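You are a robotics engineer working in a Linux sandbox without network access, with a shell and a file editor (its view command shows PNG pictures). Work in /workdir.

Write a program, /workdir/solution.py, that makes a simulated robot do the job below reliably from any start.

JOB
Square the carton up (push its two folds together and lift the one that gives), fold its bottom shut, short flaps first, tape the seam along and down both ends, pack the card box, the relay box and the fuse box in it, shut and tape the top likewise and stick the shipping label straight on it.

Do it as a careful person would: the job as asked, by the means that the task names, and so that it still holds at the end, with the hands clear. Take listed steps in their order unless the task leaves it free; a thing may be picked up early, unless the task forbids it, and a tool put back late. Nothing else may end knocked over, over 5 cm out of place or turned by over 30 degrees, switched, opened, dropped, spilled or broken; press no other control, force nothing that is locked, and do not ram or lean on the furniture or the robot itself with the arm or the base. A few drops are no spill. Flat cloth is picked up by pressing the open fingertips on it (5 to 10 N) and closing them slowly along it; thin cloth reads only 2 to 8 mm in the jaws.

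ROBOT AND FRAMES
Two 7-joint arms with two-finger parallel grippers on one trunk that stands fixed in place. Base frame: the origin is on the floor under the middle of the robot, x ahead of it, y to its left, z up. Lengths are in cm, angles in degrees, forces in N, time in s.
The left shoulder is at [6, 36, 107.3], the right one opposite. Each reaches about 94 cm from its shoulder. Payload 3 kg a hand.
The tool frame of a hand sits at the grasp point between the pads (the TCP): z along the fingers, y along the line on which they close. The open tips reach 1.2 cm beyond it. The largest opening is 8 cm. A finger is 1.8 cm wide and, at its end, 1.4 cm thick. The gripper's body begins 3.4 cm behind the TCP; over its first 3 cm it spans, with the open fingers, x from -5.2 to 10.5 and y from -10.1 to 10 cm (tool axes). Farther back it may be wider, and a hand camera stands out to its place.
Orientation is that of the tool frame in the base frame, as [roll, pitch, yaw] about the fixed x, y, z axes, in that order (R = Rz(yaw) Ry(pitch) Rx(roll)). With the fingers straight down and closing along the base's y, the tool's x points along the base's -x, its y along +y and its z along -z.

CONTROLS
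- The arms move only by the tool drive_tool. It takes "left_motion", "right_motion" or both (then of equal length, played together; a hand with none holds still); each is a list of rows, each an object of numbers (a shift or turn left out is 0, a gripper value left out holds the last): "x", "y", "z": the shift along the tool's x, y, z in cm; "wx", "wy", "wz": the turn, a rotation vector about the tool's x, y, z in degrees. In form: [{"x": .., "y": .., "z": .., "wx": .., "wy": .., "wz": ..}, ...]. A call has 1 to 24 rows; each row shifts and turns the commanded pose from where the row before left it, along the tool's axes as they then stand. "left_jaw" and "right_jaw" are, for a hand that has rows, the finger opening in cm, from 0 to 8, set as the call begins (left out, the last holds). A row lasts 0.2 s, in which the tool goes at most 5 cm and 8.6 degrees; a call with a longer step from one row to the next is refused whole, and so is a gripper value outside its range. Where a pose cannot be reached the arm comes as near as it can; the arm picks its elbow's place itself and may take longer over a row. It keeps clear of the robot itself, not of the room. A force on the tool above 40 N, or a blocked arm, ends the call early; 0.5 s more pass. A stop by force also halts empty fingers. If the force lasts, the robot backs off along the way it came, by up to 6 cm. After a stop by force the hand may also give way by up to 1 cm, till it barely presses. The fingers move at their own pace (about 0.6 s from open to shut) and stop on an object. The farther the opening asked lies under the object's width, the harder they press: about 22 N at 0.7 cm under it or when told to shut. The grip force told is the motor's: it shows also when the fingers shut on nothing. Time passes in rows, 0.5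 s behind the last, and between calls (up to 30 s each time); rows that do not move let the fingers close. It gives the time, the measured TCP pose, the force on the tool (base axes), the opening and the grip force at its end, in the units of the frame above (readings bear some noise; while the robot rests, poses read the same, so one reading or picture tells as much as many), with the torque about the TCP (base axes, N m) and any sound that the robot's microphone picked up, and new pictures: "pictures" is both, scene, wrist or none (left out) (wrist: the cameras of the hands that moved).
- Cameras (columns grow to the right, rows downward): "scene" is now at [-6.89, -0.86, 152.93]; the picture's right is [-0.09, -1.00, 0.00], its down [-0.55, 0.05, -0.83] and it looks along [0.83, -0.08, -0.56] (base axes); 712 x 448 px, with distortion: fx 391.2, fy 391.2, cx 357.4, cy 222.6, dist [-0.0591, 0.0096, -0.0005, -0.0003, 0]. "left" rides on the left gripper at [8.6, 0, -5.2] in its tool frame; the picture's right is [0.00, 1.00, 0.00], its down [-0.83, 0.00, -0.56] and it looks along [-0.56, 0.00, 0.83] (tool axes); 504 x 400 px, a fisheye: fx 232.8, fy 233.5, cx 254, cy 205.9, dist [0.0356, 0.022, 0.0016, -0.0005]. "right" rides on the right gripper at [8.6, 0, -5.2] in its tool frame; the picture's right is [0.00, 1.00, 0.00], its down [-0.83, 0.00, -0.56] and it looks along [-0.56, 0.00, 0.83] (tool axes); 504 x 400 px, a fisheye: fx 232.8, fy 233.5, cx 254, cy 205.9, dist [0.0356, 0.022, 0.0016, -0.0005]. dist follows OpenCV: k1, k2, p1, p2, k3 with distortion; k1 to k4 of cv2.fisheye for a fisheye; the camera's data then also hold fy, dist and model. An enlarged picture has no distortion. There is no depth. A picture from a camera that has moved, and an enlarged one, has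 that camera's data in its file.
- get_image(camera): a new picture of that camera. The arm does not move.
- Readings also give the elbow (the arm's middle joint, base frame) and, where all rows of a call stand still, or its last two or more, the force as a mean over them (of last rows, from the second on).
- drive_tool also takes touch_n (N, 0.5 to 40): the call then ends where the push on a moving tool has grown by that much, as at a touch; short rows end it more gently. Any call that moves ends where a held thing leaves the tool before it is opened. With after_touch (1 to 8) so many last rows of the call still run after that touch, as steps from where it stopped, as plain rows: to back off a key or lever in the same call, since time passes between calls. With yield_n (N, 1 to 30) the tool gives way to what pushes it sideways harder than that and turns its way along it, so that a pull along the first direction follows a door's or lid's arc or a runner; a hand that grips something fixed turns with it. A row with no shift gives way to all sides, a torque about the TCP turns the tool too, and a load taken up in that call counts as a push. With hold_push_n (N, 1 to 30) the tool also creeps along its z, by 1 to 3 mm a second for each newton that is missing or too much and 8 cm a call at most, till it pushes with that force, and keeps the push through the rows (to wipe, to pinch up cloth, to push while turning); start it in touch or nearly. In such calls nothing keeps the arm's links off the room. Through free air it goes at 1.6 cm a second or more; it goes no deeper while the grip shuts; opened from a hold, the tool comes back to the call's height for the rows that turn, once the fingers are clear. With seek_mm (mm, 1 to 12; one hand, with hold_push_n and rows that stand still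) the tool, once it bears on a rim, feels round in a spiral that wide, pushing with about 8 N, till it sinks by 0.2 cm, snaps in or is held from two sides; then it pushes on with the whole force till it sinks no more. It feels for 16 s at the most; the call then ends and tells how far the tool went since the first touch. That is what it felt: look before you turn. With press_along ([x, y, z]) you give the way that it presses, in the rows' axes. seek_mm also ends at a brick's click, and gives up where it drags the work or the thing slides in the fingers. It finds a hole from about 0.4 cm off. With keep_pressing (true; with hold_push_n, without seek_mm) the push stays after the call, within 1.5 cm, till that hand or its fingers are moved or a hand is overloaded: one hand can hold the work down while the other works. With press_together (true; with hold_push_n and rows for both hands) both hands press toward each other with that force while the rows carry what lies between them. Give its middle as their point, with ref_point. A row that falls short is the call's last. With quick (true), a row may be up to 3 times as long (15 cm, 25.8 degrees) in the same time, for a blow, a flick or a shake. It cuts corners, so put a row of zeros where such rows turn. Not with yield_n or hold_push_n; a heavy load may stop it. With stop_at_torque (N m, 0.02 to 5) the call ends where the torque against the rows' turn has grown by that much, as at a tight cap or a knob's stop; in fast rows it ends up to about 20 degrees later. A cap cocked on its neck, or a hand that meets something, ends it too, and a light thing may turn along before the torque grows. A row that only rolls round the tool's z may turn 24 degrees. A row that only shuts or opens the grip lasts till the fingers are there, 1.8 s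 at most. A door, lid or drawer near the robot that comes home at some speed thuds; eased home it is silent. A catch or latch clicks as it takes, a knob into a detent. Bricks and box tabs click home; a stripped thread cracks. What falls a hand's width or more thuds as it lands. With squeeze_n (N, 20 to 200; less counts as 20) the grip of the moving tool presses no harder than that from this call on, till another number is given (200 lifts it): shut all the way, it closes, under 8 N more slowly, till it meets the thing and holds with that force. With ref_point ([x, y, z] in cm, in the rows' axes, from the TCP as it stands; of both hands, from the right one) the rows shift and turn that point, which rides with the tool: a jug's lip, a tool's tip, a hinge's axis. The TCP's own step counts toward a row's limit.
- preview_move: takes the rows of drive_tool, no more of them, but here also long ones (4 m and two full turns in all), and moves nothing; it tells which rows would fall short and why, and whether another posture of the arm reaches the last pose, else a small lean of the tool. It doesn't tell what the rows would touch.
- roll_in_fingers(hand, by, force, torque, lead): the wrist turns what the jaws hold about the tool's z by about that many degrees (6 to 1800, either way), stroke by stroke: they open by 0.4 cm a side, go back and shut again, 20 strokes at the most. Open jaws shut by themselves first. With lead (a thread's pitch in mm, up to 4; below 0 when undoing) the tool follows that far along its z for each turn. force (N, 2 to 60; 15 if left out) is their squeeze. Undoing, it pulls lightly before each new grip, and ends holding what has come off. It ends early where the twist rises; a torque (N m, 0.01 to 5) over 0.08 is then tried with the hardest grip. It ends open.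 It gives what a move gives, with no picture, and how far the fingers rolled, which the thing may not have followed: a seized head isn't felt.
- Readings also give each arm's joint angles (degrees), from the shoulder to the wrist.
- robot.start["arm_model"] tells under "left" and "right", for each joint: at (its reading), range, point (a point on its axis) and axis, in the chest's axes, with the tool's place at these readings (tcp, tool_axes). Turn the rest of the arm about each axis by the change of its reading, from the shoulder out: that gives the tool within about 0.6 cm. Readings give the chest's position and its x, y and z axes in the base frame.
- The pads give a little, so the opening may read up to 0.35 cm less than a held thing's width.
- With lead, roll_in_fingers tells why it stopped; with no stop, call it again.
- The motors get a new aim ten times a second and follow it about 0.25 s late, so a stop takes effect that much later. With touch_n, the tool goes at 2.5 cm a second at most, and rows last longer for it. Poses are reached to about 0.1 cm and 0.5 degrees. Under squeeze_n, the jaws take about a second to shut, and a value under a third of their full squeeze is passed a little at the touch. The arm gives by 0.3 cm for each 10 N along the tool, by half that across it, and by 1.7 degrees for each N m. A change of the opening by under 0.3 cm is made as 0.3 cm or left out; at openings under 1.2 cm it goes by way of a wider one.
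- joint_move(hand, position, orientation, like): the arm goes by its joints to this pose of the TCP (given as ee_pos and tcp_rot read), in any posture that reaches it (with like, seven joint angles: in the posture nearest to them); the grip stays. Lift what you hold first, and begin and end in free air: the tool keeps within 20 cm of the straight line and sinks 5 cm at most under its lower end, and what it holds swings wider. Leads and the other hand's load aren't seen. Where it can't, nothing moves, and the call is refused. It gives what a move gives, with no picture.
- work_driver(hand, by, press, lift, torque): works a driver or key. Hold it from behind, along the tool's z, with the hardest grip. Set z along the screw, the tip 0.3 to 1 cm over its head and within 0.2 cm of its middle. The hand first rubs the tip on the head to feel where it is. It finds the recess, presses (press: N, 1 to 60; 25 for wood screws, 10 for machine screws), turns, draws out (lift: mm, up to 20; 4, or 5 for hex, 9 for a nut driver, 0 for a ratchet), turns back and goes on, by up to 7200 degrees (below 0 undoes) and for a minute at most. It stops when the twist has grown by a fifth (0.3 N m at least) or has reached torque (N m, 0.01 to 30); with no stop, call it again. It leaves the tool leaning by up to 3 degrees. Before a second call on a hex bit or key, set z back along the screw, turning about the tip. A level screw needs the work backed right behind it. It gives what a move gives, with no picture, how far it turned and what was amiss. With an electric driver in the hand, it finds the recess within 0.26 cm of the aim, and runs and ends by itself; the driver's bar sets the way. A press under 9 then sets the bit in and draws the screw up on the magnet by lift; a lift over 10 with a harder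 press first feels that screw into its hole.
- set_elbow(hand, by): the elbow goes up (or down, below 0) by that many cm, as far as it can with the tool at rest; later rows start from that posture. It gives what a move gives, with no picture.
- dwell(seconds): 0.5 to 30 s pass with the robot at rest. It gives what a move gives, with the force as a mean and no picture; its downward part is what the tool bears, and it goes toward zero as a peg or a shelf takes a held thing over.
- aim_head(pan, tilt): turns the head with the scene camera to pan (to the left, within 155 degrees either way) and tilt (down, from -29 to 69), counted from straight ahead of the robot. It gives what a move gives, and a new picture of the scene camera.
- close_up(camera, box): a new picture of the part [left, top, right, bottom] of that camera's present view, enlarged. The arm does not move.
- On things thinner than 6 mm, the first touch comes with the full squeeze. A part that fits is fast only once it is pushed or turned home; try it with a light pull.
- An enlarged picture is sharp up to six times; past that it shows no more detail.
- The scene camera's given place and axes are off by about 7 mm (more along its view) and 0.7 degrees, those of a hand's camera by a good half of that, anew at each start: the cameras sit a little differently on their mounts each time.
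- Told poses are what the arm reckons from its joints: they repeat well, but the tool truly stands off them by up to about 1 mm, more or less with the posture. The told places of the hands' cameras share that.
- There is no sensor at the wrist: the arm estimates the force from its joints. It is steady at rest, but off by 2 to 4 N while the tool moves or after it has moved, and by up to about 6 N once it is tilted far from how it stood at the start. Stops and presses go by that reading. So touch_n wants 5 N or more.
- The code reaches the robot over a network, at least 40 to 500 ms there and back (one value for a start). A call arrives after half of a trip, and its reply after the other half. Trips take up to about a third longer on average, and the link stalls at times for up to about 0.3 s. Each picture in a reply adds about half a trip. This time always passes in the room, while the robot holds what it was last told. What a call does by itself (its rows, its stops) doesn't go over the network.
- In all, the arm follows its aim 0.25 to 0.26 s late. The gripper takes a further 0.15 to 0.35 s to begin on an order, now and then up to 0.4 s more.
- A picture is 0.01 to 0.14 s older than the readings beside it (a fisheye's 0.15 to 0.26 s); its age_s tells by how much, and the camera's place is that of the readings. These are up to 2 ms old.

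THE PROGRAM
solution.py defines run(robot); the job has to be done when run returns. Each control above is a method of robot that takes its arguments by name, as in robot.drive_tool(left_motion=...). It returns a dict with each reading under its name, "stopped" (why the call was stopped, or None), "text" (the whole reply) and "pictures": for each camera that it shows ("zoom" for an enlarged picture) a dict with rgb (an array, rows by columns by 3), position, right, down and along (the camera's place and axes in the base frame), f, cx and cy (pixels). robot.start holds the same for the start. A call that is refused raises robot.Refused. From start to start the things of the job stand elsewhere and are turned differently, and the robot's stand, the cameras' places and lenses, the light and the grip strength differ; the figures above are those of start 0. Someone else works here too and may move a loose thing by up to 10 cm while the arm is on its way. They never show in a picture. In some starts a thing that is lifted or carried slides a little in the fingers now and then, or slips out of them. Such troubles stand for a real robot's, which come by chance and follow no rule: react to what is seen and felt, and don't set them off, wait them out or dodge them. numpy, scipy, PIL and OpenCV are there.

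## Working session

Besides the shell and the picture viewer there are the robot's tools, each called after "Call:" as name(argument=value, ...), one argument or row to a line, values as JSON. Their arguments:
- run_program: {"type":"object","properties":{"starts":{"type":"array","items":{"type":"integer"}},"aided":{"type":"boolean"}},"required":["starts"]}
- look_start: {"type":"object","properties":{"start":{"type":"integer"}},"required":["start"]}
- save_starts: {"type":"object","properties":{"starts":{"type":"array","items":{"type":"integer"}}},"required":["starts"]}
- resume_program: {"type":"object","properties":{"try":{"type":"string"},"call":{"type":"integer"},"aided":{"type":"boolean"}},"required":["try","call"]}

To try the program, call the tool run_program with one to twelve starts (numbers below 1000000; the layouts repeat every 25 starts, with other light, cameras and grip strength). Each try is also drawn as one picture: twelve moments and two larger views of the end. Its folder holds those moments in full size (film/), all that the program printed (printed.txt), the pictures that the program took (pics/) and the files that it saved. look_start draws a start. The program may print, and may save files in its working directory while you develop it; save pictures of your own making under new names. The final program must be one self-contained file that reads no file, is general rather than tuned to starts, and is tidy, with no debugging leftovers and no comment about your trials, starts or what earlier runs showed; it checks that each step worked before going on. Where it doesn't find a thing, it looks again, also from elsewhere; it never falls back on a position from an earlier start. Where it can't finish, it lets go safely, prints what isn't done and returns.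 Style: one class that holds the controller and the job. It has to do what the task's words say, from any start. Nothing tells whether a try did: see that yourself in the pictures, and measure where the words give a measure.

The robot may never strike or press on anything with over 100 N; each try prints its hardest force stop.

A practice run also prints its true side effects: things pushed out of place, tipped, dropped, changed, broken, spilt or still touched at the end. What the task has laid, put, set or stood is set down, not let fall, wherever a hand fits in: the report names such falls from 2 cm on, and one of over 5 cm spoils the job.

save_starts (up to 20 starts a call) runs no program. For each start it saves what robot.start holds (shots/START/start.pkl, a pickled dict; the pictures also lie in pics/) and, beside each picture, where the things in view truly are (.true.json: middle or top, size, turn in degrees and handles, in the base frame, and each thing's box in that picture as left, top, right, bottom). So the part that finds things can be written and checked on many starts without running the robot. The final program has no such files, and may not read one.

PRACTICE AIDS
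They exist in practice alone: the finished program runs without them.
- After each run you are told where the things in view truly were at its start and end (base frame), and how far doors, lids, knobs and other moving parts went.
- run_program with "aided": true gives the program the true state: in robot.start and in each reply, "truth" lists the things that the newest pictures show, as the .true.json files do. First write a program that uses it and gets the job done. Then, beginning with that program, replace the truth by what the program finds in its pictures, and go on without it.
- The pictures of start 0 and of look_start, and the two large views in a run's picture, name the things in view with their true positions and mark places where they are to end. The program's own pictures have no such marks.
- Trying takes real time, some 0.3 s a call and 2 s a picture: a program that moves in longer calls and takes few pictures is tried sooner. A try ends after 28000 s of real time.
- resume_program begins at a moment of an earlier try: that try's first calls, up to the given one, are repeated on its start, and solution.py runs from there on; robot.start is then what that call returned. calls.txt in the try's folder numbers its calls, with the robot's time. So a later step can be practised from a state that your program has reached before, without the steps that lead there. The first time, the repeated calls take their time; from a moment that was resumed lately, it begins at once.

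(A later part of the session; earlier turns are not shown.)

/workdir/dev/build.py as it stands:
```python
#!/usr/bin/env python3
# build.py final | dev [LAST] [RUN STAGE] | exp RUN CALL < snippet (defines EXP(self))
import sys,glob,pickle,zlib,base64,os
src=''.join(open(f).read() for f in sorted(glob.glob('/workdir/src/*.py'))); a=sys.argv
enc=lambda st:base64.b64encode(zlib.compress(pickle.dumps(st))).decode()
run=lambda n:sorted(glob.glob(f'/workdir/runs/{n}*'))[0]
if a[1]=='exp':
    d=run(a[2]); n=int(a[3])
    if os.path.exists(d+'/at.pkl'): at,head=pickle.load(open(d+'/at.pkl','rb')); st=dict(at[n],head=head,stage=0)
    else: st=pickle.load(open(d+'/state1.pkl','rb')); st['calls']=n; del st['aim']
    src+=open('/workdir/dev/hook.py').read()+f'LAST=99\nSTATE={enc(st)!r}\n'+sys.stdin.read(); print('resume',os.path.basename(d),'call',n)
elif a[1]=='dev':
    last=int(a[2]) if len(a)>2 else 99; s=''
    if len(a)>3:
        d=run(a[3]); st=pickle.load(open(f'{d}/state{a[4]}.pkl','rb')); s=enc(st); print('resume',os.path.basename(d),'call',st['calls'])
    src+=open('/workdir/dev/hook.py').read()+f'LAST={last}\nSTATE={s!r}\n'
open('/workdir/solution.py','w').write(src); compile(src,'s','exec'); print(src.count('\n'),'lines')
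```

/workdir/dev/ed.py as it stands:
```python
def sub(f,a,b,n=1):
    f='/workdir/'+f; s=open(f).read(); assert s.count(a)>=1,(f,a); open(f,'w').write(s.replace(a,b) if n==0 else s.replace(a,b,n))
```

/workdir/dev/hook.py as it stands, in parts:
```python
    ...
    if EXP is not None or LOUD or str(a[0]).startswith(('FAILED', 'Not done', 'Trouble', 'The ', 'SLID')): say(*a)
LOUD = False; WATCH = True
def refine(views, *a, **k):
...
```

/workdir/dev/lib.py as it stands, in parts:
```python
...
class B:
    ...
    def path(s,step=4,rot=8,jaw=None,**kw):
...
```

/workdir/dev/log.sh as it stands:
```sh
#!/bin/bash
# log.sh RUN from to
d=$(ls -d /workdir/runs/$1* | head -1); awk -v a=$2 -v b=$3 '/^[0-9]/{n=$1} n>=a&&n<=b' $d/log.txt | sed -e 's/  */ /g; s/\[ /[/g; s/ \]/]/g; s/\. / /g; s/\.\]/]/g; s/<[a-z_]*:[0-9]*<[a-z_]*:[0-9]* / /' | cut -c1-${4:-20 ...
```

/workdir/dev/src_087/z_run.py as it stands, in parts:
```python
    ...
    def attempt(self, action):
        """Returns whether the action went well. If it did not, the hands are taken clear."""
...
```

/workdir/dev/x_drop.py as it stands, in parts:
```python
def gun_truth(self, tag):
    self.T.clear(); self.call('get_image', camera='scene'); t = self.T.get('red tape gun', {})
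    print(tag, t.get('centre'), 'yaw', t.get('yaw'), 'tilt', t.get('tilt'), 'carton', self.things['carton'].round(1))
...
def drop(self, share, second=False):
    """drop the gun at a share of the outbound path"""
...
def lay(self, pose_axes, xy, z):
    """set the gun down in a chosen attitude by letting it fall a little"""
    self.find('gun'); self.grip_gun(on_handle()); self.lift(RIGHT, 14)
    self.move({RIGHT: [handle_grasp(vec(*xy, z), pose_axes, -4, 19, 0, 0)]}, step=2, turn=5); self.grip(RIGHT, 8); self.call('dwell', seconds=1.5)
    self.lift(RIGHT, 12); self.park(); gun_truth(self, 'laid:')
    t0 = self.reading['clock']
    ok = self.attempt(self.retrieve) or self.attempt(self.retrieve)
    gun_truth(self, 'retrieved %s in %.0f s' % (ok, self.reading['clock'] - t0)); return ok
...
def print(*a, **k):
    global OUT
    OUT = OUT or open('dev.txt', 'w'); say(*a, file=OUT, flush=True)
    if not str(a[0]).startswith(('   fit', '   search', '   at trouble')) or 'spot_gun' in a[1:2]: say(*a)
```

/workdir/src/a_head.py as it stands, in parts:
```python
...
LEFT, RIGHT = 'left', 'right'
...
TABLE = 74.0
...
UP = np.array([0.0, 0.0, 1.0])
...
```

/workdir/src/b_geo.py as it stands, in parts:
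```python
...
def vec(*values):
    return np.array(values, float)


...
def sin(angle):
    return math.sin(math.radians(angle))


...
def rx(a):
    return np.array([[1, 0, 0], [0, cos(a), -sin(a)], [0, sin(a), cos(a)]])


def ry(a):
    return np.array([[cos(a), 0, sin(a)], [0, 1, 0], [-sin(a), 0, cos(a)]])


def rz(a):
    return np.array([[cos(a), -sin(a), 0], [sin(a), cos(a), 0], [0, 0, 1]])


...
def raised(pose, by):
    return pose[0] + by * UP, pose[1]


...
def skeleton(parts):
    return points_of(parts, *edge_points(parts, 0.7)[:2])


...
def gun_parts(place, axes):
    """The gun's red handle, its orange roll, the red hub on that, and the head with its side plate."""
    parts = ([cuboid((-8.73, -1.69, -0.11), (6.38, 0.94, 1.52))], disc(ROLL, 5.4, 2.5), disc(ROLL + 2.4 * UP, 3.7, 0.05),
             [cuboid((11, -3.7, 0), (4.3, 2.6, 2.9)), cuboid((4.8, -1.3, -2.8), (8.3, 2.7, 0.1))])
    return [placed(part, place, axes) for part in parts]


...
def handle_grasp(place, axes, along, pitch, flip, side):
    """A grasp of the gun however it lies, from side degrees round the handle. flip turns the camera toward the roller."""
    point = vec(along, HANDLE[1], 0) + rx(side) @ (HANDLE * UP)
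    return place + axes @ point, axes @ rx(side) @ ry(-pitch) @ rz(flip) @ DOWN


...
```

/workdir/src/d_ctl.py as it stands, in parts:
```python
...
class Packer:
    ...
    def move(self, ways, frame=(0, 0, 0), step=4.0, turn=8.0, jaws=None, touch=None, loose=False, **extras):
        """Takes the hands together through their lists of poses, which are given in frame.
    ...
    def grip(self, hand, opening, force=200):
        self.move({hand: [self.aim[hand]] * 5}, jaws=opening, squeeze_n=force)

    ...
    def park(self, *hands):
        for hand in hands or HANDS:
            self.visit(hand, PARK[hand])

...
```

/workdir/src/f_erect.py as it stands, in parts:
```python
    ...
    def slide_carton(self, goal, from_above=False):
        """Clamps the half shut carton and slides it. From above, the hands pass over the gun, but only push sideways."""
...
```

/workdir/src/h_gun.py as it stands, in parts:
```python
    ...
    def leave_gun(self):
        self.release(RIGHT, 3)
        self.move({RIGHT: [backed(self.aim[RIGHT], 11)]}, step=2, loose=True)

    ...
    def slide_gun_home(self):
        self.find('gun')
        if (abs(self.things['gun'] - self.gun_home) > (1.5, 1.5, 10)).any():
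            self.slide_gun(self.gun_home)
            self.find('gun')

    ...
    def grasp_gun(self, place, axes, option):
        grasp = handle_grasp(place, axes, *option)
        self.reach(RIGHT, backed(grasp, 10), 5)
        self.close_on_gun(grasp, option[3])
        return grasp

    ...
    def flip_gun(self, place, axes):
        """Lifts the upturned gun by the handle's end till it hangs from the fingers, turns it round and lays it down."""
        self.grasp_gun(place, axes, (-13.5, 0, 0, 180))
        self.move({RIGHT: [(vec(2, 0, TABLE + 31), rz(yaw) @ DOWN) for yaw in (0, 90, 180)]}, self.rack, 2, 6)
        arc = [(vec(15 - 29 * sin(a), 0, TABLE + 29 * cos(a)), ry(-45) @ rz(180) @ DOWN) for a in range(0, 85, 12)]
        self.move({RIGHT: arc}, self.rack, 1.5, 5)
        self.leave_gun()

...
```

Call:
resume_program(
  try="093_start24",
  call=327,
  aided=true,
)

```text
start 24: the program ran to its end; ended at 635 s after 50 calls; force stops 0; side effects: none; picture: runs/094_start24/film.png
truly, at the start (base frame, cm): card box middle [70.6, 7.2, 75.8], turned 88.0 degrees; carton inside top [70.7, -14.7, 82.8], turned -105.0 degrees; relay box middle [73.9, 23.4, 75.4], turned -90.0 degrees; fuse box middle [61.6, 9.1, 75.6], turned 106.0 degrees; shipping label middle [88.4, 10.6, 81.5], turned -101.0 degrees; carton back bottom flap middle [61.7, -29.9, 75.2], turned to 0.0 degrees (shut 90.0, open 0.0); carton right bottom flap middle [61.2, -33.4, 74.5], turned to -0.0 degrees (shut 90.0, open 0.0); carton back wall middle [70.8, -32.3, 75.2], turned to 178.0 degrees (shut 90.0, open 0.0); carton front bottom flap middle [66.0, -13.5, 74.2], turned to 0.0 degrees (shut 90.0, open 0.0); carton left bottom flap middle [67.3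, -10.2, 74.9], turned to 0.0 degrees (shut 90.0, open 0.0); carton left wall middle [76.0, -12.5, 74.9], turned to 2.0 degrees (shut 90.0, open 0.0); carton back top flap middle [79.8, -34.7, 75.2], turned to 0.0 degrees (shut 90.0, open 0.0); carton front top flap middle [84.1, -18.2, 74.2], turned to 0.0 degrees (shut 90.0, open 0.0); carton left top flap middle [84.7, -14.7, 74.9], turned to 0.0 degrees (shut 90.0, open 0.0)
truly, at the end (base frame, cm): carton middle [68.5, -11.4, 87.6], turned 174.0 degrees; card box middle [62.4, 24.1, 75.8], turned 0.0 degrees; carton inside top [67.6, -20.0, 92.1], turned 174.0 degrees; relay box middle [73.9, 23.4, 75.4], turned -90.0 degrees; fuse box middle [71.4, 10.5, 75.6], turned 90.0 degrees; shipping label middle [88.4, 10.6, 81.5], turned -101.0 degrees; carton back bottom flap middle [67.1, -25.6, 95.7], turned to 45.4 degrees (shut 90.0, open 0.0); carton back wall middle [66.8, -28.7, 87.6], turned to 89.9 degrees (shut 90.0, open 0.0); carton left bottom flap middle [75.5, -20.9, 92.5], turned to 87.2 degrees (shut 90.0, open 0.0); carton left wall middle [79.8, -21.3, 87.6], turned to 90.1 degrees (shut 90.0, open 0.0); red tape gun middle [68.8, -60.1, 76.9], turned -15.0 degrees; carton front bottom flap middle [68.2, -14.4, 95.8], turned to 44.8 degrees (shut 90.0, open 0.0); carton back top flap middle [66.8, -28.6, 78.3], turned to 1.1 degrees (shut 90.0, open 0.0); carton right bottom flap middle [59.8, -19.3, 92.5], turned to 87.5 degrees (shut 90.0, open 0.0); carton left top flap middle [79.8, -21.3, 78.7], turned to 0.0 degrees (shut 90.0, open 0.0); leaflet middle [106.5, -36.8, 87.3], turned -97.0 degrees
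truly, parts that move: carton back bottom flap turns from 90 (shut) to 0 (open) degrees: 0 at the start, 0 to 45.7 on the way, 45.4 at the end; carton right bottom flap turns from 90 (shut) to 0 (open) degrees: -0 at the start, -0 to 87.5 on the way, 87.5 at the end; carton back wall turns from 90 (shut) to 0 (open) degrees: 178 at the start, 89.6 to 178 on the way, 89.9 at the end; carton front bottom flap turns from 90 (shut) to 0 (open) degrees: 0 at the start, 0 to 44.8 on the way, 44.8 at the end; carton left bottom flap turns from 90 (shut) to 0 (open) degrees: 0 at the start, 0 to 87.5 on the way, 87.2 at the end; carton left wall turns from 90 (shut) to 0 (open) degrees: 2 at the start, 2 to 90.4 on the way, 90.1 at the end; carton back top flap turns from 90 (shut) to 0 (open) degrees: 0 at the start, 0 to 3.3 on the way, 1.1 at the end; carton front top flap turns from 90 (shut) to 0 (open) degrees: 0 at the start, -0.9 to 1.9 on the way, 0.6 at the end
laid: None yaw None tilt None carton [ 67.6 -20.   -6.3]
   fit spot_gun s+r+r+r [ 0.  -0.2  0.4  2.   1.  -2.4] 0.87 
  spot [ 82.1 -45.8  77. ] [  -0.    0. -160.] option (-4, 0, 180, 0)
  #361 drag_gun:1270<retrieve_gun:1295 stopped in row 3 (right hand): the force on the tool changed by as much as was asked; the commanded pose now l
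   fit spot_gun s+r+r+r [ 0.2 -0.1 -0.3 13.   0.6  1. ] 0.92 
  spot [ 68.6 -60.1  77. ] [ -2.  -1. -15.] option (-8, 0, 0, 0)
retrieved True in 62 s [68.8, -60.1, 76.9] yaw -15.0 tilt 0 carton [ 67.5 -20.   -6.2]
== 0 exp: call 377 t 634 real 66 bw=90 bb=45 lb=87 fb=45 rb=88 lw=90 bt=1 lt=0
end at stage 1
```

```bash
cd /workdir && (cat dev/x_drop.py; cat <<'E'
def EXP(self):
    lay(self, rx(118), (72, -62), 90)
E
) | python3 dev/build.py exp 093_start24 327
```

```text
resume 093_start24 call 327
1782 lines
```

Call:
resume_program(
  try="093_start24",
  call=327,
  aided=true,
)

```text
start 24: the program ran to its end; ended at 627 s after 50 calls; force stops 0; side effects: none; picture: runs/095_start24/film.png
truly, at the start (base frame, cm): card box middle [70.6, 7.2, 75.8], turned 88.0 degrees; carton inside top [70.7, -14.7, 82.8], turned -105.0 degrees; relay box middle [73.9, 23.4, 75.4], turned -90.0 degrees; fuse box middle [61.6, 9.1, 75.6], turned 106.0 degrees; shipping label middle [88.4, 10.6, 81.5], turned -101.0 degrees; carton back bottom flap middle [61.7, -29.9, 75.2], turned to 0.0 degrees (shut 90.0, open 0.0); carton right bottom flap middle [61.2, -33.4, 74.5], turned to -0.0 degrees (shut 90.0, open 0.0); carton back wall middle [70.8, -32.3, 75.2], turned to 178.0 degrees (shut 90.0, open 0.0); carton front bottom flap middle [66.0, -13.5, 74.2], turned to 0.0 degrees (shut 90.0, open 0.0); carton left bottom flap middle [67.3, -10.2, 74.9], turned to 0.0 degrees (shut 90.0, open 0.0); carton left wall middle [76.0, -12.5, 74.9], turned to 2.0 degrees (shut 90.0, open 0.0); carton back top flap middle [79.8, -34.7, 75.2], turned to 0.0 degrees (shut 90.0, open 0.0); carton front top flap middle [84.1, -18.2, 74.2], turned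 to 0.0 degrees (shut 90.0, open 0.0); carton left top flap middle [84.7, -14.7, 74.9], turned to 0.0 degrees (shut 90.0, open 0.0)
truly, at the end (base frame, cm): carton middle [68.5, -11.4, 87.6], turned 174.0 degrees; card box middle [62.4, 24.1, 75.8], turned 0.0 degrees; carton inside top [67.6, -20.0, 92.1], turned 174.0 degrees; relay box middle [73.9, 23.4, 75.4], turned -90.0 degrees; fuse box middle [71.4, 10.5, 75.6], turned 90.0 degrees; shipping label middle [88.4, 10.6, 81.5], turned -101.0 degrees; carton back bottom flap middle [67.1, -25.6, 95.7], turned to 45.4 degrees (shut 90.0, open 0.0); carton back wall middle [66.8, -28.7, 87.6], turned to 89.9 degrees (shut 90.0, open 0.0); carton left bottom flap middle [75.5, -20.9, 92.5], turned to 87.2 degrees (shut 90.0, open 0.0); carton left wall middle [79.8, -21.3, 87.6], turned to 90.1 degrees (shut 90.0, open 0.0); red tape gun middle [67.4, -64.4, 76.9], turned 18.0 degrees; carton front bottom flap middle [68.2, -14.4, 95.8], turned to 44.8 degrees (shut 90.0, open 0.0); carton back top flap middle [66.8, -28.6, 78.3], turned to 1.1 degrees (shut 90.0, open 0.0); carton right bottom flap middle [59.8, -19.3, 92.5], turned to 87.5 degrees (shut 90.0, open 0.0); carton left top flap middle [79.8, -21.3, 78.7], turned to 0.0 degrees (shut 90.0, open 0.0); leaflet middle [106.0, -36.9, 87.3], turned -99.0 degrees
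truly, parts that move: carton back bottom flap turns from 90 (shut) to 0 (open) degrees: 0 at the start, 0 to 45.4 on the way, 45.4 at the end; carton right bottom flap turns from 90 (shut) to 0 (open) degrees: -0 at the start, -0 to 87.5 on the way, 87.5 at the end; carton back wall turns from 90 (shut) to 0 (open) degrees: 178 at the start, 89.9 to 178 on the way, 89.9 at the end; carton front bottom flap turns from 90 (shut) to 0 (open) degrees: 0 at the start, 0 to 44.8 on the way, 44.8 at the end; carton left bottom flap turns from 90 (shut) to 0 (open) degrees: 0 at the start, 0 to 87.2 on the way, 87.2 at the end; carton left wall turns from 90 (shut) to 0 (open) degrees: 2 at the start, 2 to 90.1 on the way, 90.1 at the end; carton back top flap turns from 90 (shut) to 0 (open) degrees: 0 at the start, 0 to 1.1 on the way, 1.1 at the end; carton front top flap turns from 90 (shut) to 0 (open) degrees: 0 at the start, 0 to 0 on the way, 0 at the end
  #337 lay:1771<EXP:1782 ['the right wrist leant on something, up to 35 N']
  #338 grip:635<lay:1771 ['the right wrist leant on something, up to 38 N']
  #339 lay:1771<EXP:1782 ['the right wrist leant on something, up to 38 N']
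  #340 lift:632<lay:1772 ['the right wrist leant on something, up to 38 N']
laid: None yaw None tilt None carton [ 67.6 -20.   -6.3]
   fit spot_gun s+r+r+r [-0.4  0.4  0.2  0.3  1.2 -1. ] 0.75 
  spot [ 79.1 -59.3  82.8] [-90.  48. -16.] option (-8, 45, 0, 90)
   fit spot_gun s+r+r+r [0.2 0.2 0.4 6.2 5.7 0.6] 0.90 
  spot [ 67.4 -64.3  76.9] [-1. -1. 19.] option (-8, 0, 0, 0)
retrieved True in 54 s [67.4, -64.4, 76.9] yaw 18.0 tilt 0 carton [ 67.5 -20.   -6.2]
== 0 exp: call 377 t 625 real 67 bw=90 bb=45 lb=87 fb=45 rb=88 lw=90 bt=1 lt=0
end at stage 1
```

```bash
cd /workdir && dev/log.sh 095_start24 340 362 100; cat >> dev/x_drop.py <<'E'
def upturn(self, place, axes, option):
    def on_rack(gun, up):
        z = TABLE - skeleton(np.vstack(gun_parts(0 * UP, gun)))[:, 2].min()
        return handle_grasp(vec(*place[:2], z + up), gun, *option)
    grasp = self.grasp_gun(place, axes, option)
    turns = [axes, rx(-20 * sin(option[3])) @ axes, rx(-42 * sin(option[3])) @ axes]
    self.move({RIGHT: [raised(grasp, 1.5)] + [on_rack(turn, 1.5) for turn in turns]}, step=1.5, turn=5)
    self.move({RIGHT: [on_rack(turns[-1], 0)]}, step=0.7, touch=10); self.leave_gun(); self.park(); gun_truth(self, 'upturned'); print('call', self.calls)
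def recover(self):
    self.load = 'gun'; t0 = self.reading['clock']
    ok = self.attempt(self.retrieve) or self.attempt(self.retrieve)
    gun_truth(self, 'retrieved %s in %.0f s' % (ok, self.reading['clock'] - t0)); return ok
E
(cat dev/x_drop.py; cat <<'E'
def EXP(self):
    upturn(self, vec(79.1, -59.3, 82.8), rz(-16) @ ry(48) @ rx(-90), (-8, 45, 0, 90)); recover(self)
E
) | python3 dev/build.py exp 095_start24 343
```

```text
340 d lift:632<lay:1772<EXP:1782 r [68 -61.4 100.3] F[-3 4 0] M[0.11, 0.22, -0.35] w8.00 q[-67 65 38
 > the right wrist leant on something, up to 38 N
341 d reach:672 r [68 -61.4 107.8] F[-4 3 1] M[0.0, 0.14, -0.33] w8.00 q[-70 57 41 83 72 101 -22]
342 j swing:657 r [42 -60 110] F[-1 1 -0] M[-0.1, 0.0, -0.01] w8.00 q[-34 -21 1 137 0 64 -34]
346 j swing:657 r [60 -52.1 108] F[-1 0 0] M[-0.28, -0.07, -0.11] w8.00 q[-20 2 4 114 0 63 -17]
349 j swing:657 r [72 -54 107.9] F[1 -0 1] M[-0.03, 0.1, -0.03] w8.00 q[-18 24 4 84 -2 72 -104]
352 j swing:657 r [77 -48 107.9] F[-1 1 -0] M[-0.19, -0.16, -0.01] w8.00 q[-21 34 16 71 -9 77 -175]
355 j swing:657 r [74.9 -58.1 108] F[-0 1 -0] M[-0.19, 0.02, 0.02] w8.00 q[-15 36 -4 64 2 83 -3]
356 d reach:679 r [75.9 -58.4 100] F[-1 0 0] M[-0.27, -0.14, 0.02] w4.99 q[-17 40 -1 69 1 74 -2]
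357 d close_on_gun:1194 r [75.4 -58.3 90] F[-1 0 0] M[0.03, -0.11, 0.18] w4.99 q[-17 44 -1 77 1 62 -
358 d grip:635 r [75.4 -58.2 90] F[-1 0 1] M[0.03, -0.11, 0.14] w3.40 q[-17 44 -1 77 1 62 -2]
359 d drag_gun:1269 r [64 -62.9 91.6] F[-0 0 -4] M[-0.17, 0.14, 0.15] w3.40 q[-38 34 6 94 30 70 -34]
360 d drag_gun:1269 r [63.8 -63.5 90.9] F[-2 1 -3] M[-0.3, 0.1, -0.05] w3.40 q[-41 37 7 92 33 73 -36
361 d drag_gun:1270 r [63.7 -63.5 89.4] F[-1 2 -3] M[-0.41, 0.02, 0.1] w3.40 q[-41 38 7 92 33 72 -37
362 d grip:635 r [63.8 -63.4 89.5] F[-2 2 -0] M[-0.22, -0.35, -0.06] w6.40 q[-41 38 7 92 33 72 -37]
resume 095_start24 call 343
1794 lines
```

Call:
resume_program(
  try="095_start24",
  call=343,
  aided=true,
)

```text
start 24: the program ran to its end; ended at 670 s after 46 calls; force stops 0; side effects: none; picture: runs/096_start24/film.png
truly, at the start (base frame, cm): card box middle [70.6, 7.2, 75.8], turned 88.0 degrees; carton inside top [70.7, -14.7, 82.8], turned -105.0 degrees; relay box middle [73.9, 23.4, 75.4], turned -90.0 degrees; fuse box middle [61.6, 9.1, 75.6], turned 106.0 degrees; shipping label middle [88.4, 10.6, 81.5], turned -101.0 degrees; carton back bottom flap middle [61.7, -29.9, 75.2], turned to 0.0 degrees (shut 90.0, open 0.0); carton right bottom flap middle [61.2, -33.4, 74.5], turned to -0.0 degrees (shut 90.0, open 0.0); carton back wall middle [70.8, -32.3, 75.2], turned to 178.0 degrees (shut 90.0, open 0.0); carton front bottom flap middle [66.0, -13.5, 74.2], turned to 0.0 degrees (shut 90.0, open 0.0); carton left bottom flap middle [67.3, -10.2, 74.9], turned to 0.0 degrees (shut 90.0, open 0.0); carton left wall middle [76.0, -12.5, 74.9], turned to 2.0 degrees (shut 90.0, open 0.0); carton back top flap middle [79.8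, -34.7, 75.2], turned to 0.0 degrees (shut 90.0, open 0.0); carton front top flap middle [84.1, -18.2, 74.2], turned to 0.0 degrees (shut 90.0, open 0.0); carton left top flap middle [84.7, -14.7, 74.9], turned to 0.0 degrees (shut 90.0, open 0.0)
truly, at the end (base frame, cm): carton middle [68.5, -11.4, 87.6], turned 174.0 degrees; card box middle [62.4, 24.1, 75.8], turned 0.0 degrees; carton inside top [67.6, -20.0, 92.1], turned 174.0 degrees; relay box middle [73.9, 23.4, 75.4], turned -90.0 degrees; fuse box middle [71.4, 10.5, 75.6], turned 90.0 degrees; shipping label middle [88.4, 10.6, 81.5], turned -101.0 degrees; carton back bottom flap middle [67.1, -25.6, 95.7], turned to 45.4 degrees (shut 90.0, open 0.0); carton back wall middle [66.8, -28.7, 87.6], turned to 89.9 degrees (shut 90.0, open 0.0); carton left bottom flap middle [75.5, -20.9, 92.5], turned to 87.2 degrees (shut 90.0, open 0.0); red tape gun middle [69.1, -58.4, 76.9], turned -15.0 degrees; carton left wall middle [79.8, -21.3, 87.6], turned to 90.1 degrees (shut 90.0, open 0.0); carton front bottom flap middle [68.2, -14.4, 95.8], turned to 44.8 degrees (shut 90.0, open 0.0); carton back top flap middle [66.8, -28.6, 78.3], turned to 1.1 degrees (shut 90.0, open 0.0); carton right bottom flap middle [59.8, -19.3, 92.5], turned to 87.5 degrees (shut 90.0, open 0.0); carton left top flap middle [79.8, -21.3, 78.7], turned to 0.0 degrees (shut 90.0, open 0.0); leaflet middle [106.0, -36.9, 87.3], turned -99.0 degrees
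truly, parts that move: carton back bottom flap turns from 90 (shut) to 0 (open) degrees: 0 at the start, 0 to 45.4 on the way, 45.4 at the end; carton right bottom flap turns from 90 (shut) to 0 (open) degrees: -0 at the start, -0 to 87.5 on the way, 87.5 at the end; carton back wall turns from 90 (shut) to 0 (open) degrees: 178 at the start, 89.9 to 178 on the way, 89.9 at the end; carton front bottom flap turns from 90 (shut) to 0 (open) degrees: 0 at the start, 0 to 44.8 on the way, 44.8 at the end; carton left bottom flap turns from 90 (shut) to 0 (open) degrees: 0 at the start, 0 to 87.2 on the way, 87.2 at the end; carton left wall turns from 90 (shut) to 0 (open) degrees: 2 at the start, 2 to 90.1 on the way, 90.1 at the end; carton back top flap turns from 90 (shut) to 0 (open) degrees: 0 at the start, 0 to 1.1 on the way, 1.1 at the end; carton front top flap turns from 90 (shut) to 0 (open) degrees: 0 at the start, 0 to 0 on the way, 0 at the end
upturned None yaw None tilt None carton [ 67.6 -20.   -6.3]
call 354
   fit spot_gun s+r+r+r [ 0.3 -0.2  0.  15.2 -3.   0.5] 0.79 
  spot [ 78.  -57.5  76.7] [176.  -4. -25.] option (-8, 0, 0, 180)
   fit spot_gun s+r+r+r [-0.1  0.   0.2 -2.7  5.3  0.1] 0.91 
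  spot [ 69.  -58.3  77. ] [ -0.  -1. -16.] option (-8, 0, 0, 0)
retrieved True in 74 s [69.1, -58.4, 76.9] yaw -15.0 tilt 0 carton [ 67.5 -20.   -6.2]
== 0 exp: call 389 t 669 real 94 bw=90 bb=45 lb=87 fb=45 rb=88 lw=90 bt=1 lt=0
end at stage 1
```

```bash
cd /workdir && dev/log.sh 096_start24 365 378 170
```

```text
366 j swing:657 r [66.2 -49.4 108] F[-1 -0 0] M[-0.02, -0.14, 0.08] w6.40 q[-8 10 -3 105 -5 62 16]
367 d reach:679 r [66.2 -49.3 85.9] F[-2 1 1] M[-0.07, -0.16, -0.02] w4.99 q[-11 28 -1 115 -8 35 19]
368 d close_on_gun:1194 r [66.5 -50.3 75.9] F[-0 0 0] M[-0.03, 0.02, 0.16] w4.99 q[-11 41 -2 111 -8 26 20]
369 d grip:635 r [66.5 -50.3 75.9] F[0 1 2] M[0.21, 0.25, 0.23] w2.21 q[-11 40 -2 111 -9 26 20]
370 d flip_gun:1276 r [70.7 -60.5 105] F[-1 1 -5] M[-0.21, 0.25, 0.07] w2.21 q[-27 27 8 85 -4 69 -48]
371 d flip_gun:1276 r [70.8 -60.6 105] F[-0 -1 -4] M[-0.12, -0.33, -0.05] w2.21 q[-43 30 29 84 -15 70 -178]
372 d flip_gun:1278 r [67.7 -59.9 98.8] F[-3 1 9] M[-0.3, -0.21, 0.01] w2.21 q[-33 19 6 128 -30 -14 -161]
373 d flip_gun:1278 r [55.5 -56.4 77] F[1 -2 1] M[-0.23, -0.17, -0.13] w2.21 q[-96 65 58 131 -156 31 -84]
374 d grip:635 r [55.5 -56.4 77] F[-0 -0 2] M[0.01, 0.1, 0.03] w5.21 q[-96 65 58 131 -156 31 -84]
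375 d leave_gun:1200 r [47.9 -54.4 84.7] F[0 -0 1] M[0.02, 0.2, -0.23] w5.21 q[-114 50 70 148 -152 27 -81]
376 d reach:672 r [47.9 -54.4 107.8] F[-0 -0 1] M[-0.01, 0.14, -0.29] w5.21 q[-159 40 123 156 -78 14 -134]
377 j swing:657 r [42 -60 110] F[-1 -0 -1] M[0.04, -0.05, 0.05] w5.21 q[-34 -21 0 137 0 65 -34]
```

View /workdir/runs/096_start24/film.png

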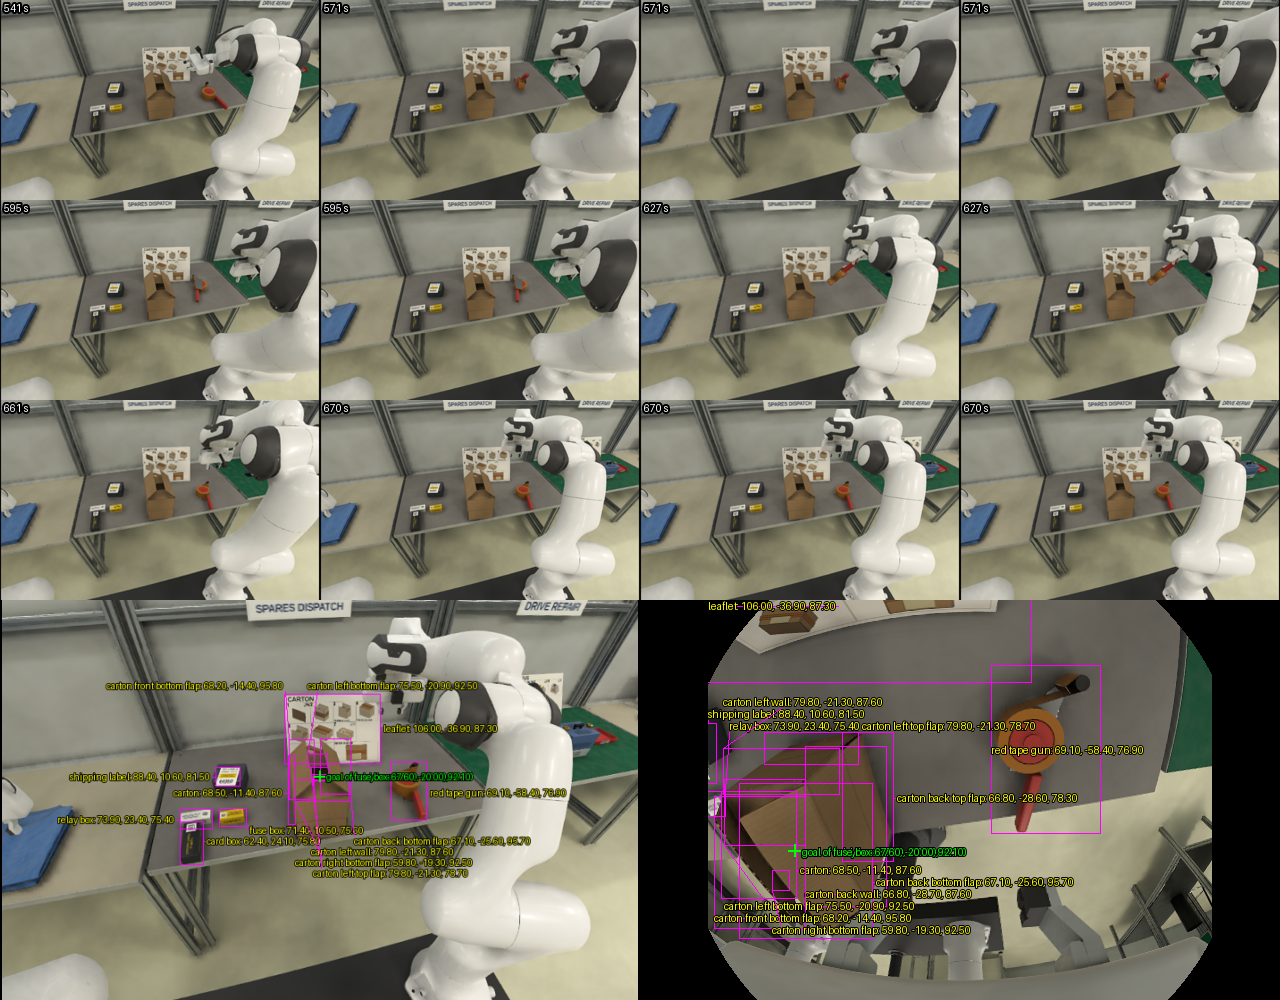

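```bash
cd /workdir && python3 - <<'E'
import sys; sys.path.insert(0,'dev')
from ed import sub
sub('src/h_gun.py','''        self.grasp_gun(place, axes, (-13.5, 0, 0, 180))
''','''        self.grasp_gun(place, axes, (-13.5, 0, 0, 180))
        self.grip(RIGHT, 0, 25)
''')
E
(cat dev/x_drop.py; cat <<'E'
def EXP(self):
    recover(self); self.slide_gun_home()
    for share in (0.45, 0.7, 0.95):
        if not drop(self, share): break
        self.slide_gun_home()
E
) | python3 dev/build.py exp 096_start24 354
```

```text
resume 096_start24 call 354
1798 lines
```

Call:
resume_program(
  try="096_start24",
  call=354,
  aided=true,
)

```text
start 24: the program ran to its end; ended at 951 s after 205 calls; force stops 0; side effects: none; picture: runs/097_start24/film.png
truly, at the start (base frame, cm): card box middle [70.6, 7.2, 75.8], turned 88.0 degrees; carton inside top [70.7, -14.7, 82.8], turned -105.0 degrees; relay box middle [73.9, 23.4, 75.4], turned -90.0 degrees; fuse box middle [61.6, 9.1, 75.6], turned 106.0 degrees; shipping label middle [88.4, 10.6, 81.5], turned -101.0 degrees; carton back bottom flap middle [61.7, -29.9, 75.2], turned to 0.0 degrees (shut 90.0, open 0.0); carton right bottom flap middle [61.2, -33.4, 74.5], turned to -0.0 degrees (shut 90.0, open 0.0); carton back wall middle [70.8, -32.3, 75.2], turned to 178.0 degrees (shut 90.0, open 0.0); carton front bottom flap middle [66.0, -13.5, 74.2], turned to 0.0 degrees (shut 90.0, open 0.0); carton left bottom flap middle [67.3, -10.2, 74.9], turned to 0.0 degrees (shut 90.0, open 0.0); carton left wall middle [76.0, -12.5, 74.9], turned to 2.0 degrees (shut 90.0, open 0.0); carton back top flap middle [79.8, -34.7, 75.2], turned to 0.0 degrees (shut 90.0, open 0.0); carton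 front top flap middle [84.1, -18.2, 74.2], turned to 0.0 degrees (shut 90.0, open 0.0); carton left top flap middle [84.7, -14.7, 74.9], turned to 0.0 degrees (shut 90.0, open 0.0)
truly, at the end (base frame, cm): carton middle [68.4, -8.3, 87.6], turned -175.0 degrees; card box middle [62.4, 24.1, 75.8], turned 0.0 degrees; carton inside top [69.1, -16.9, 92.1], turned -175.0 degrees; relay box middle [73.9, 23.4, 75.4], turned -90.0 degrees; fuse box middle [71.4, 10.5, 75.6], turned 90.0 degrees; shipping label middle [88.4, 10.6, 81.5], turned -101.0 degrees
truly, parts that move: carton back bottom flap turns from 90 (shut) to 0 (open) degrees: 0 at the start, 0 to 45.4 on the way, 45.1 at the end; carton right bottom flap turns from 90 (shut) to 0 (open) degrees: -0 at the start, -0 to 87.8 on the way, 87.8 at the end; carton back wall turns from 90 (shut) to 0 (open) degrees: 178 at the start, 89.2 to 178 on the way, 91 at the end; carton front bottom flap turns from 90 (shut) to 0 (open) degrees: 0 at the start, 0 to 44.8 on the way, 44.7 at the end; carton left bottom flap turns from 90 (shut) to 0 (open) degrees: 0 at the start, 0 to 87.8 on the way, 87.7 at the end; carton left wall turns from 90 (shut) to 0 (open) degrees: 2 at the start, 2 to 90.8 on the way, 89 at the end; carton back top flap turns from 90 (shut) to 0 (open) degrees: 0 at the start, 0 to 4.4 on the way, 0.7 at the end; carton front top flap turns from 90 (shut) to 0 (open) degrees: 0 at the start, -2.6 to 1.5 on the way, -1.2 at the end
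   fit spot_gun s+r+r+r [ 0.3 -0.3 -0.1 16.1 -0.2 -1.1] 0.79 
  spot [ 78.  -57.5  76.7] [175.  -3. -25.] option (-8, 0, 0, 180)
   fit spot_gun s+r+r+r [ 0.1 -0.1 -0.3  7.9  0.3  1.1] 0.88 
  spot [ 69.7 -58.5  77.1] [ -2.  -1. -16.] option (-8, 0, 0, 0)
retrieved True in 76 s [69.8, -58.6, 76.9] yaw -15.0 tilt 0 carton [ 67.5 -20.   -6.2]
dropped at 0.45: None yaw None tilt None carton [ 67.5 -20.   -6.2]
   fit spot_gun s+r+r+r [ 0.3  0.  -0.6 -8.3  0.8  4. ] 0.61 
  spot [ 65.3 -35.3  78.9] [-90. -21. -33.] option None
   fit spot_gun s+r+r+r [ 0.4 -0.1 -0.5 -6.5  2.   1.6] 0.71 
  spot [ 65.2 -35.4  79. ] [-90. -23. -33.] option (-8, -19, 0, 90)
   slid #467 red tape gun [-0.1 -0.1  0.8] ['retrieve1589', 'retrieve_gun1296', 'drag_gun1269']
  #469 drag_gun:1270<retrieve_gun:1296 stopped in row 3 (right hand): the force on the tool changed by as much as was asked; the commanded pose now l
   fit spot_gun s+r+r+r [ 0.3 -0.1  0.   6.1  5.3  0.6] 0.94 
  spot [ 67.8 -61.6  77.1] [ -2.  -1. -50.] option (-8, 0, 0, 0)
   fit spot_gun s+r+r+r [ 0.1  0.1  0.6 -3.  -0.8  0.2] 0.89 
  spot [ 68.8 -60.1  77. ] [ -1.  -1. -16.] option (-8, 0, 0, 0)
retrieved True in 139 s [68.9, -60.2, 76.9] yaw -15.0 tilt 0 carton [ 69.2 -10.2  -9.9]
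carton back [ 67.59 -19.74  -6.79]
dropped at 0.70: None yaw None tilt None carton [ 67.6 -19.7  -6.8]
FAILED exp ValueError('The truth value of an array with more than one element is ambiguous. Use a.any() or a.all()') [('locate', 796), ('match', 790), ('search', 1652), ('print', 1781)]

end at stage 5
```

```bash
cd /workdir && sed -i "s/or 'spot_gun' in a\[1:2\]/or str(a[1:2]) == \"('spot_gun',)\"/" dev/x_drop.py && tail -5 runs/097_start24/calls.txt | cut -c1-150; tail -3 runs/097_start24/log.txt | cut -c1-150; (cat dev/x_drop.py; cat <<'E'
def EXP(self):
    if not recover(self): return
    self.slide_carton(self.bench); self.slide_gun_home()
    for share in (0.95,):
        if not drop(self, share): break
        self.slide_gun_home()
E
) | python3 dev/build.py exp 097_start24 555
```

```text
555 950.0 s joint_move
556 950.1 s get_image
557 950.3 s close_up
558 950.6 s close_up
559 951.2 s get_image
553 d let_go:715<let_go:1659<drop:1762 l [ 42.  52. 115.] F[ 1. -2. -2.] M[0.2, 0.15, -0.13] w6.97 q[-22 -30  -2 137   0  73 -24] | r [ 67.5 -49.3 116
554 j swing:657<reach:674<visit:684 l [ 42.  52. 110.] F[ 4. -2.  2.] M[0.19, 0.47, 0.13] w6.97 q[-22 -28  -2 143  -1  66 -23]
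555 j swing:657<reach:674<visit:684 r [ 42. -60. 110.] F[-2.  0. -0.] M[0.16, -0.25, 0.04] w8.00 q[-32 -21  -1 137   0  64 -33]
resume 097_start24 call 555
1799 lines
```

Call:
resume_program(
  try="097_start24",
  call=555,
  aided=true,
)

```text
start 24: the program ran to its end; ended at 1104 s after 96 calls; force stops 0; side effects: none; picture: runs/098_start24/film.png
truly, at the start (base frame, cm): card box middle [70.6, 7.2, 75.8], turned 88.0 degrees; carton inside top [70.7, -14.7, 82.8], turned -105.0 degrees; relay box middle [73.9, 23.4, 75.4], turned -90.0 degrees; fuse box middle [61.6, 9.1, 75.6], turned 106.0 degrees; shipping label middle [88.4, 10.6, 81.5], turned -101.0 degrees; carton back bottom flap middle [61.7, -29.9, 75.2], turned to 0.0 degrees (shut 90.0, open 0.0); carton right bottom flap middle [61.2, -33.4, 74.5], turned to -0.0 degrees (shut 90.0, open 0.0); carton back wall middle [70.8, -32.3, 75.2], turned to 178.0 degrees (shut 90.0, open 0.0); carton front bottom flap middle [66.0, -13.5, 74.2], turned to 0.0 degrees (shut 90.0, open 0.0); carton left bottom flap middle [67.3, -10.2, 74.9], turned to 0.0 degrees (shut 90.0, open 0.0); carton left wall middle [76.0, -12.5, 74.9], turned to 2.0 degrees (shut 90.0, open 0.0); carton back top flap middle [79.8, -34.7, 75.2], turned to 0.0 degrees (shut 90.0, open 0.0); carton front top flap middle [84.1, -18.2, 74.2], turned to 0.0 degrees (shut 90.0, open 0.0); carton left top flap middle [84.7, -14.7, 74.9], turned to 0.0 degrees (shut 90.0, open 0.0)
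truly, at the end (base frame, cm): carton middle [68.5, -11.3, 87.6], turned 174.0 degrees; card box middle [62.4, 24.1, 75.8], turned 0.0 degrees; carton inside top [67.6, -20.0, 92.1], turned 174.0 degrees; relay box middle [73.9, 23.4, 75.4], turned -90.0 degrees; fuse box middle [71.4, 10.5, 75.6], turned 90.0 degrees; shipping label middle [88.4, 10.6, 81.5], turned -101.0 degrees; carton back bottom flap middle [67.1, -25.6, 95.8], turned to 45.3 degrees (shut 90.0, open 0.0)
truly, parts that move: carton back bottom flap turns from 90 (shut) to 0 (open) degrees: 0 at the start, 0 to 45.4 on the way, 45.3 at the end; carton right bottom flap turns from 90 (shut) to 0 (open) degrees: -0 at the start, -0 to 87.6 on the way, 87.6 at the end; carton back wall turns from 90 (shut) to 0 (open) degrees: 178 at the start, 89.3 to 178 on the way, 89.7 at the end; carton front bottom flap turns from 90 (shut) to 0 (open) degrees: 0 at the start, 0 to 44.8 on the way, 44.7 at the end; carton left bottom flap turns from 90 (shut) to 0 (open) degrees: 0 at the start, 0 to 87.6 on the way, 87.3 at the end; carton left wall turns from 90 (shut) to 0 (open) degrees: 2 at the start, 2 to 90.7 on the way, 90.3 at the end; carton back top flap turns from 90 (shut) to 0 (open) degrees: 0 at the start, 0 to 3.4 on the way, 1.4 at the end; carton front top flap turns from 90 (shut) to 0 (open) degrees: 0 at the start, -1.5 to 1.7 on the way, -0.5 at the end
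   fit spot_gun s+r+r+r [ 0.2 -0.   0.3  1.4 -0.5 -1. ] 0.87 
  spot [ 65.3 -43.8  77.1] [-2. -0. -5.] option (-8, 0, 0, 0)
   fit spot_gun s+r+r+r [-0.1  0.   0.2  0.9  5.6  0.6] 0.92 
  spot [ 68.8 -60.   77. ] [ -1.  -1. -15.] option (-8, 0, 0, 0)
retrieved True in 53 s [68.9, -60.1, 76.9] yaw -15.0 tilt 0 carton [ 67.6 -19.8  -6.3]
  #631 drop:1760<EXP:1798 stopped in row 4 (right hand): the held thing left the tool; the commanded pose is now the measured one
stopped in row 4 (right hand): the held thing left the tool; the commanded pose is now the measured one
dropped at 0.95: None yaw None tilt None carton [ 67.5 -19.9  -6.5]
   fit spot_gun s+r+r+r [ 0.   0.2  0.5 -5.1  1.7 -1.5] 0.88 
  spot [ 73.5 -62.3  77.1] [ 1. -1.  4.] option (-8, 0, 0, 0)
retrieved True in 13 s [73.7, -62.4, 76.9] yaw 4.0 tilt 0 carton [ 67.5 -19.9  -6.4]
== 0 exp: call 651 t 1104 real 120 bw=90 bb=45 lb=87 fb=45 rb=88 lw=90 bt=1 lt=0
end at stage 1
```

```bash
cd /workdir && sed -i 's/^LOUD = False; WATCH = True/LOUD = False; WATCH = False/' dev/hook.py && cp -r src dev/src_098 && python3 dev/build.py dev
```

```text
1745 lines
```

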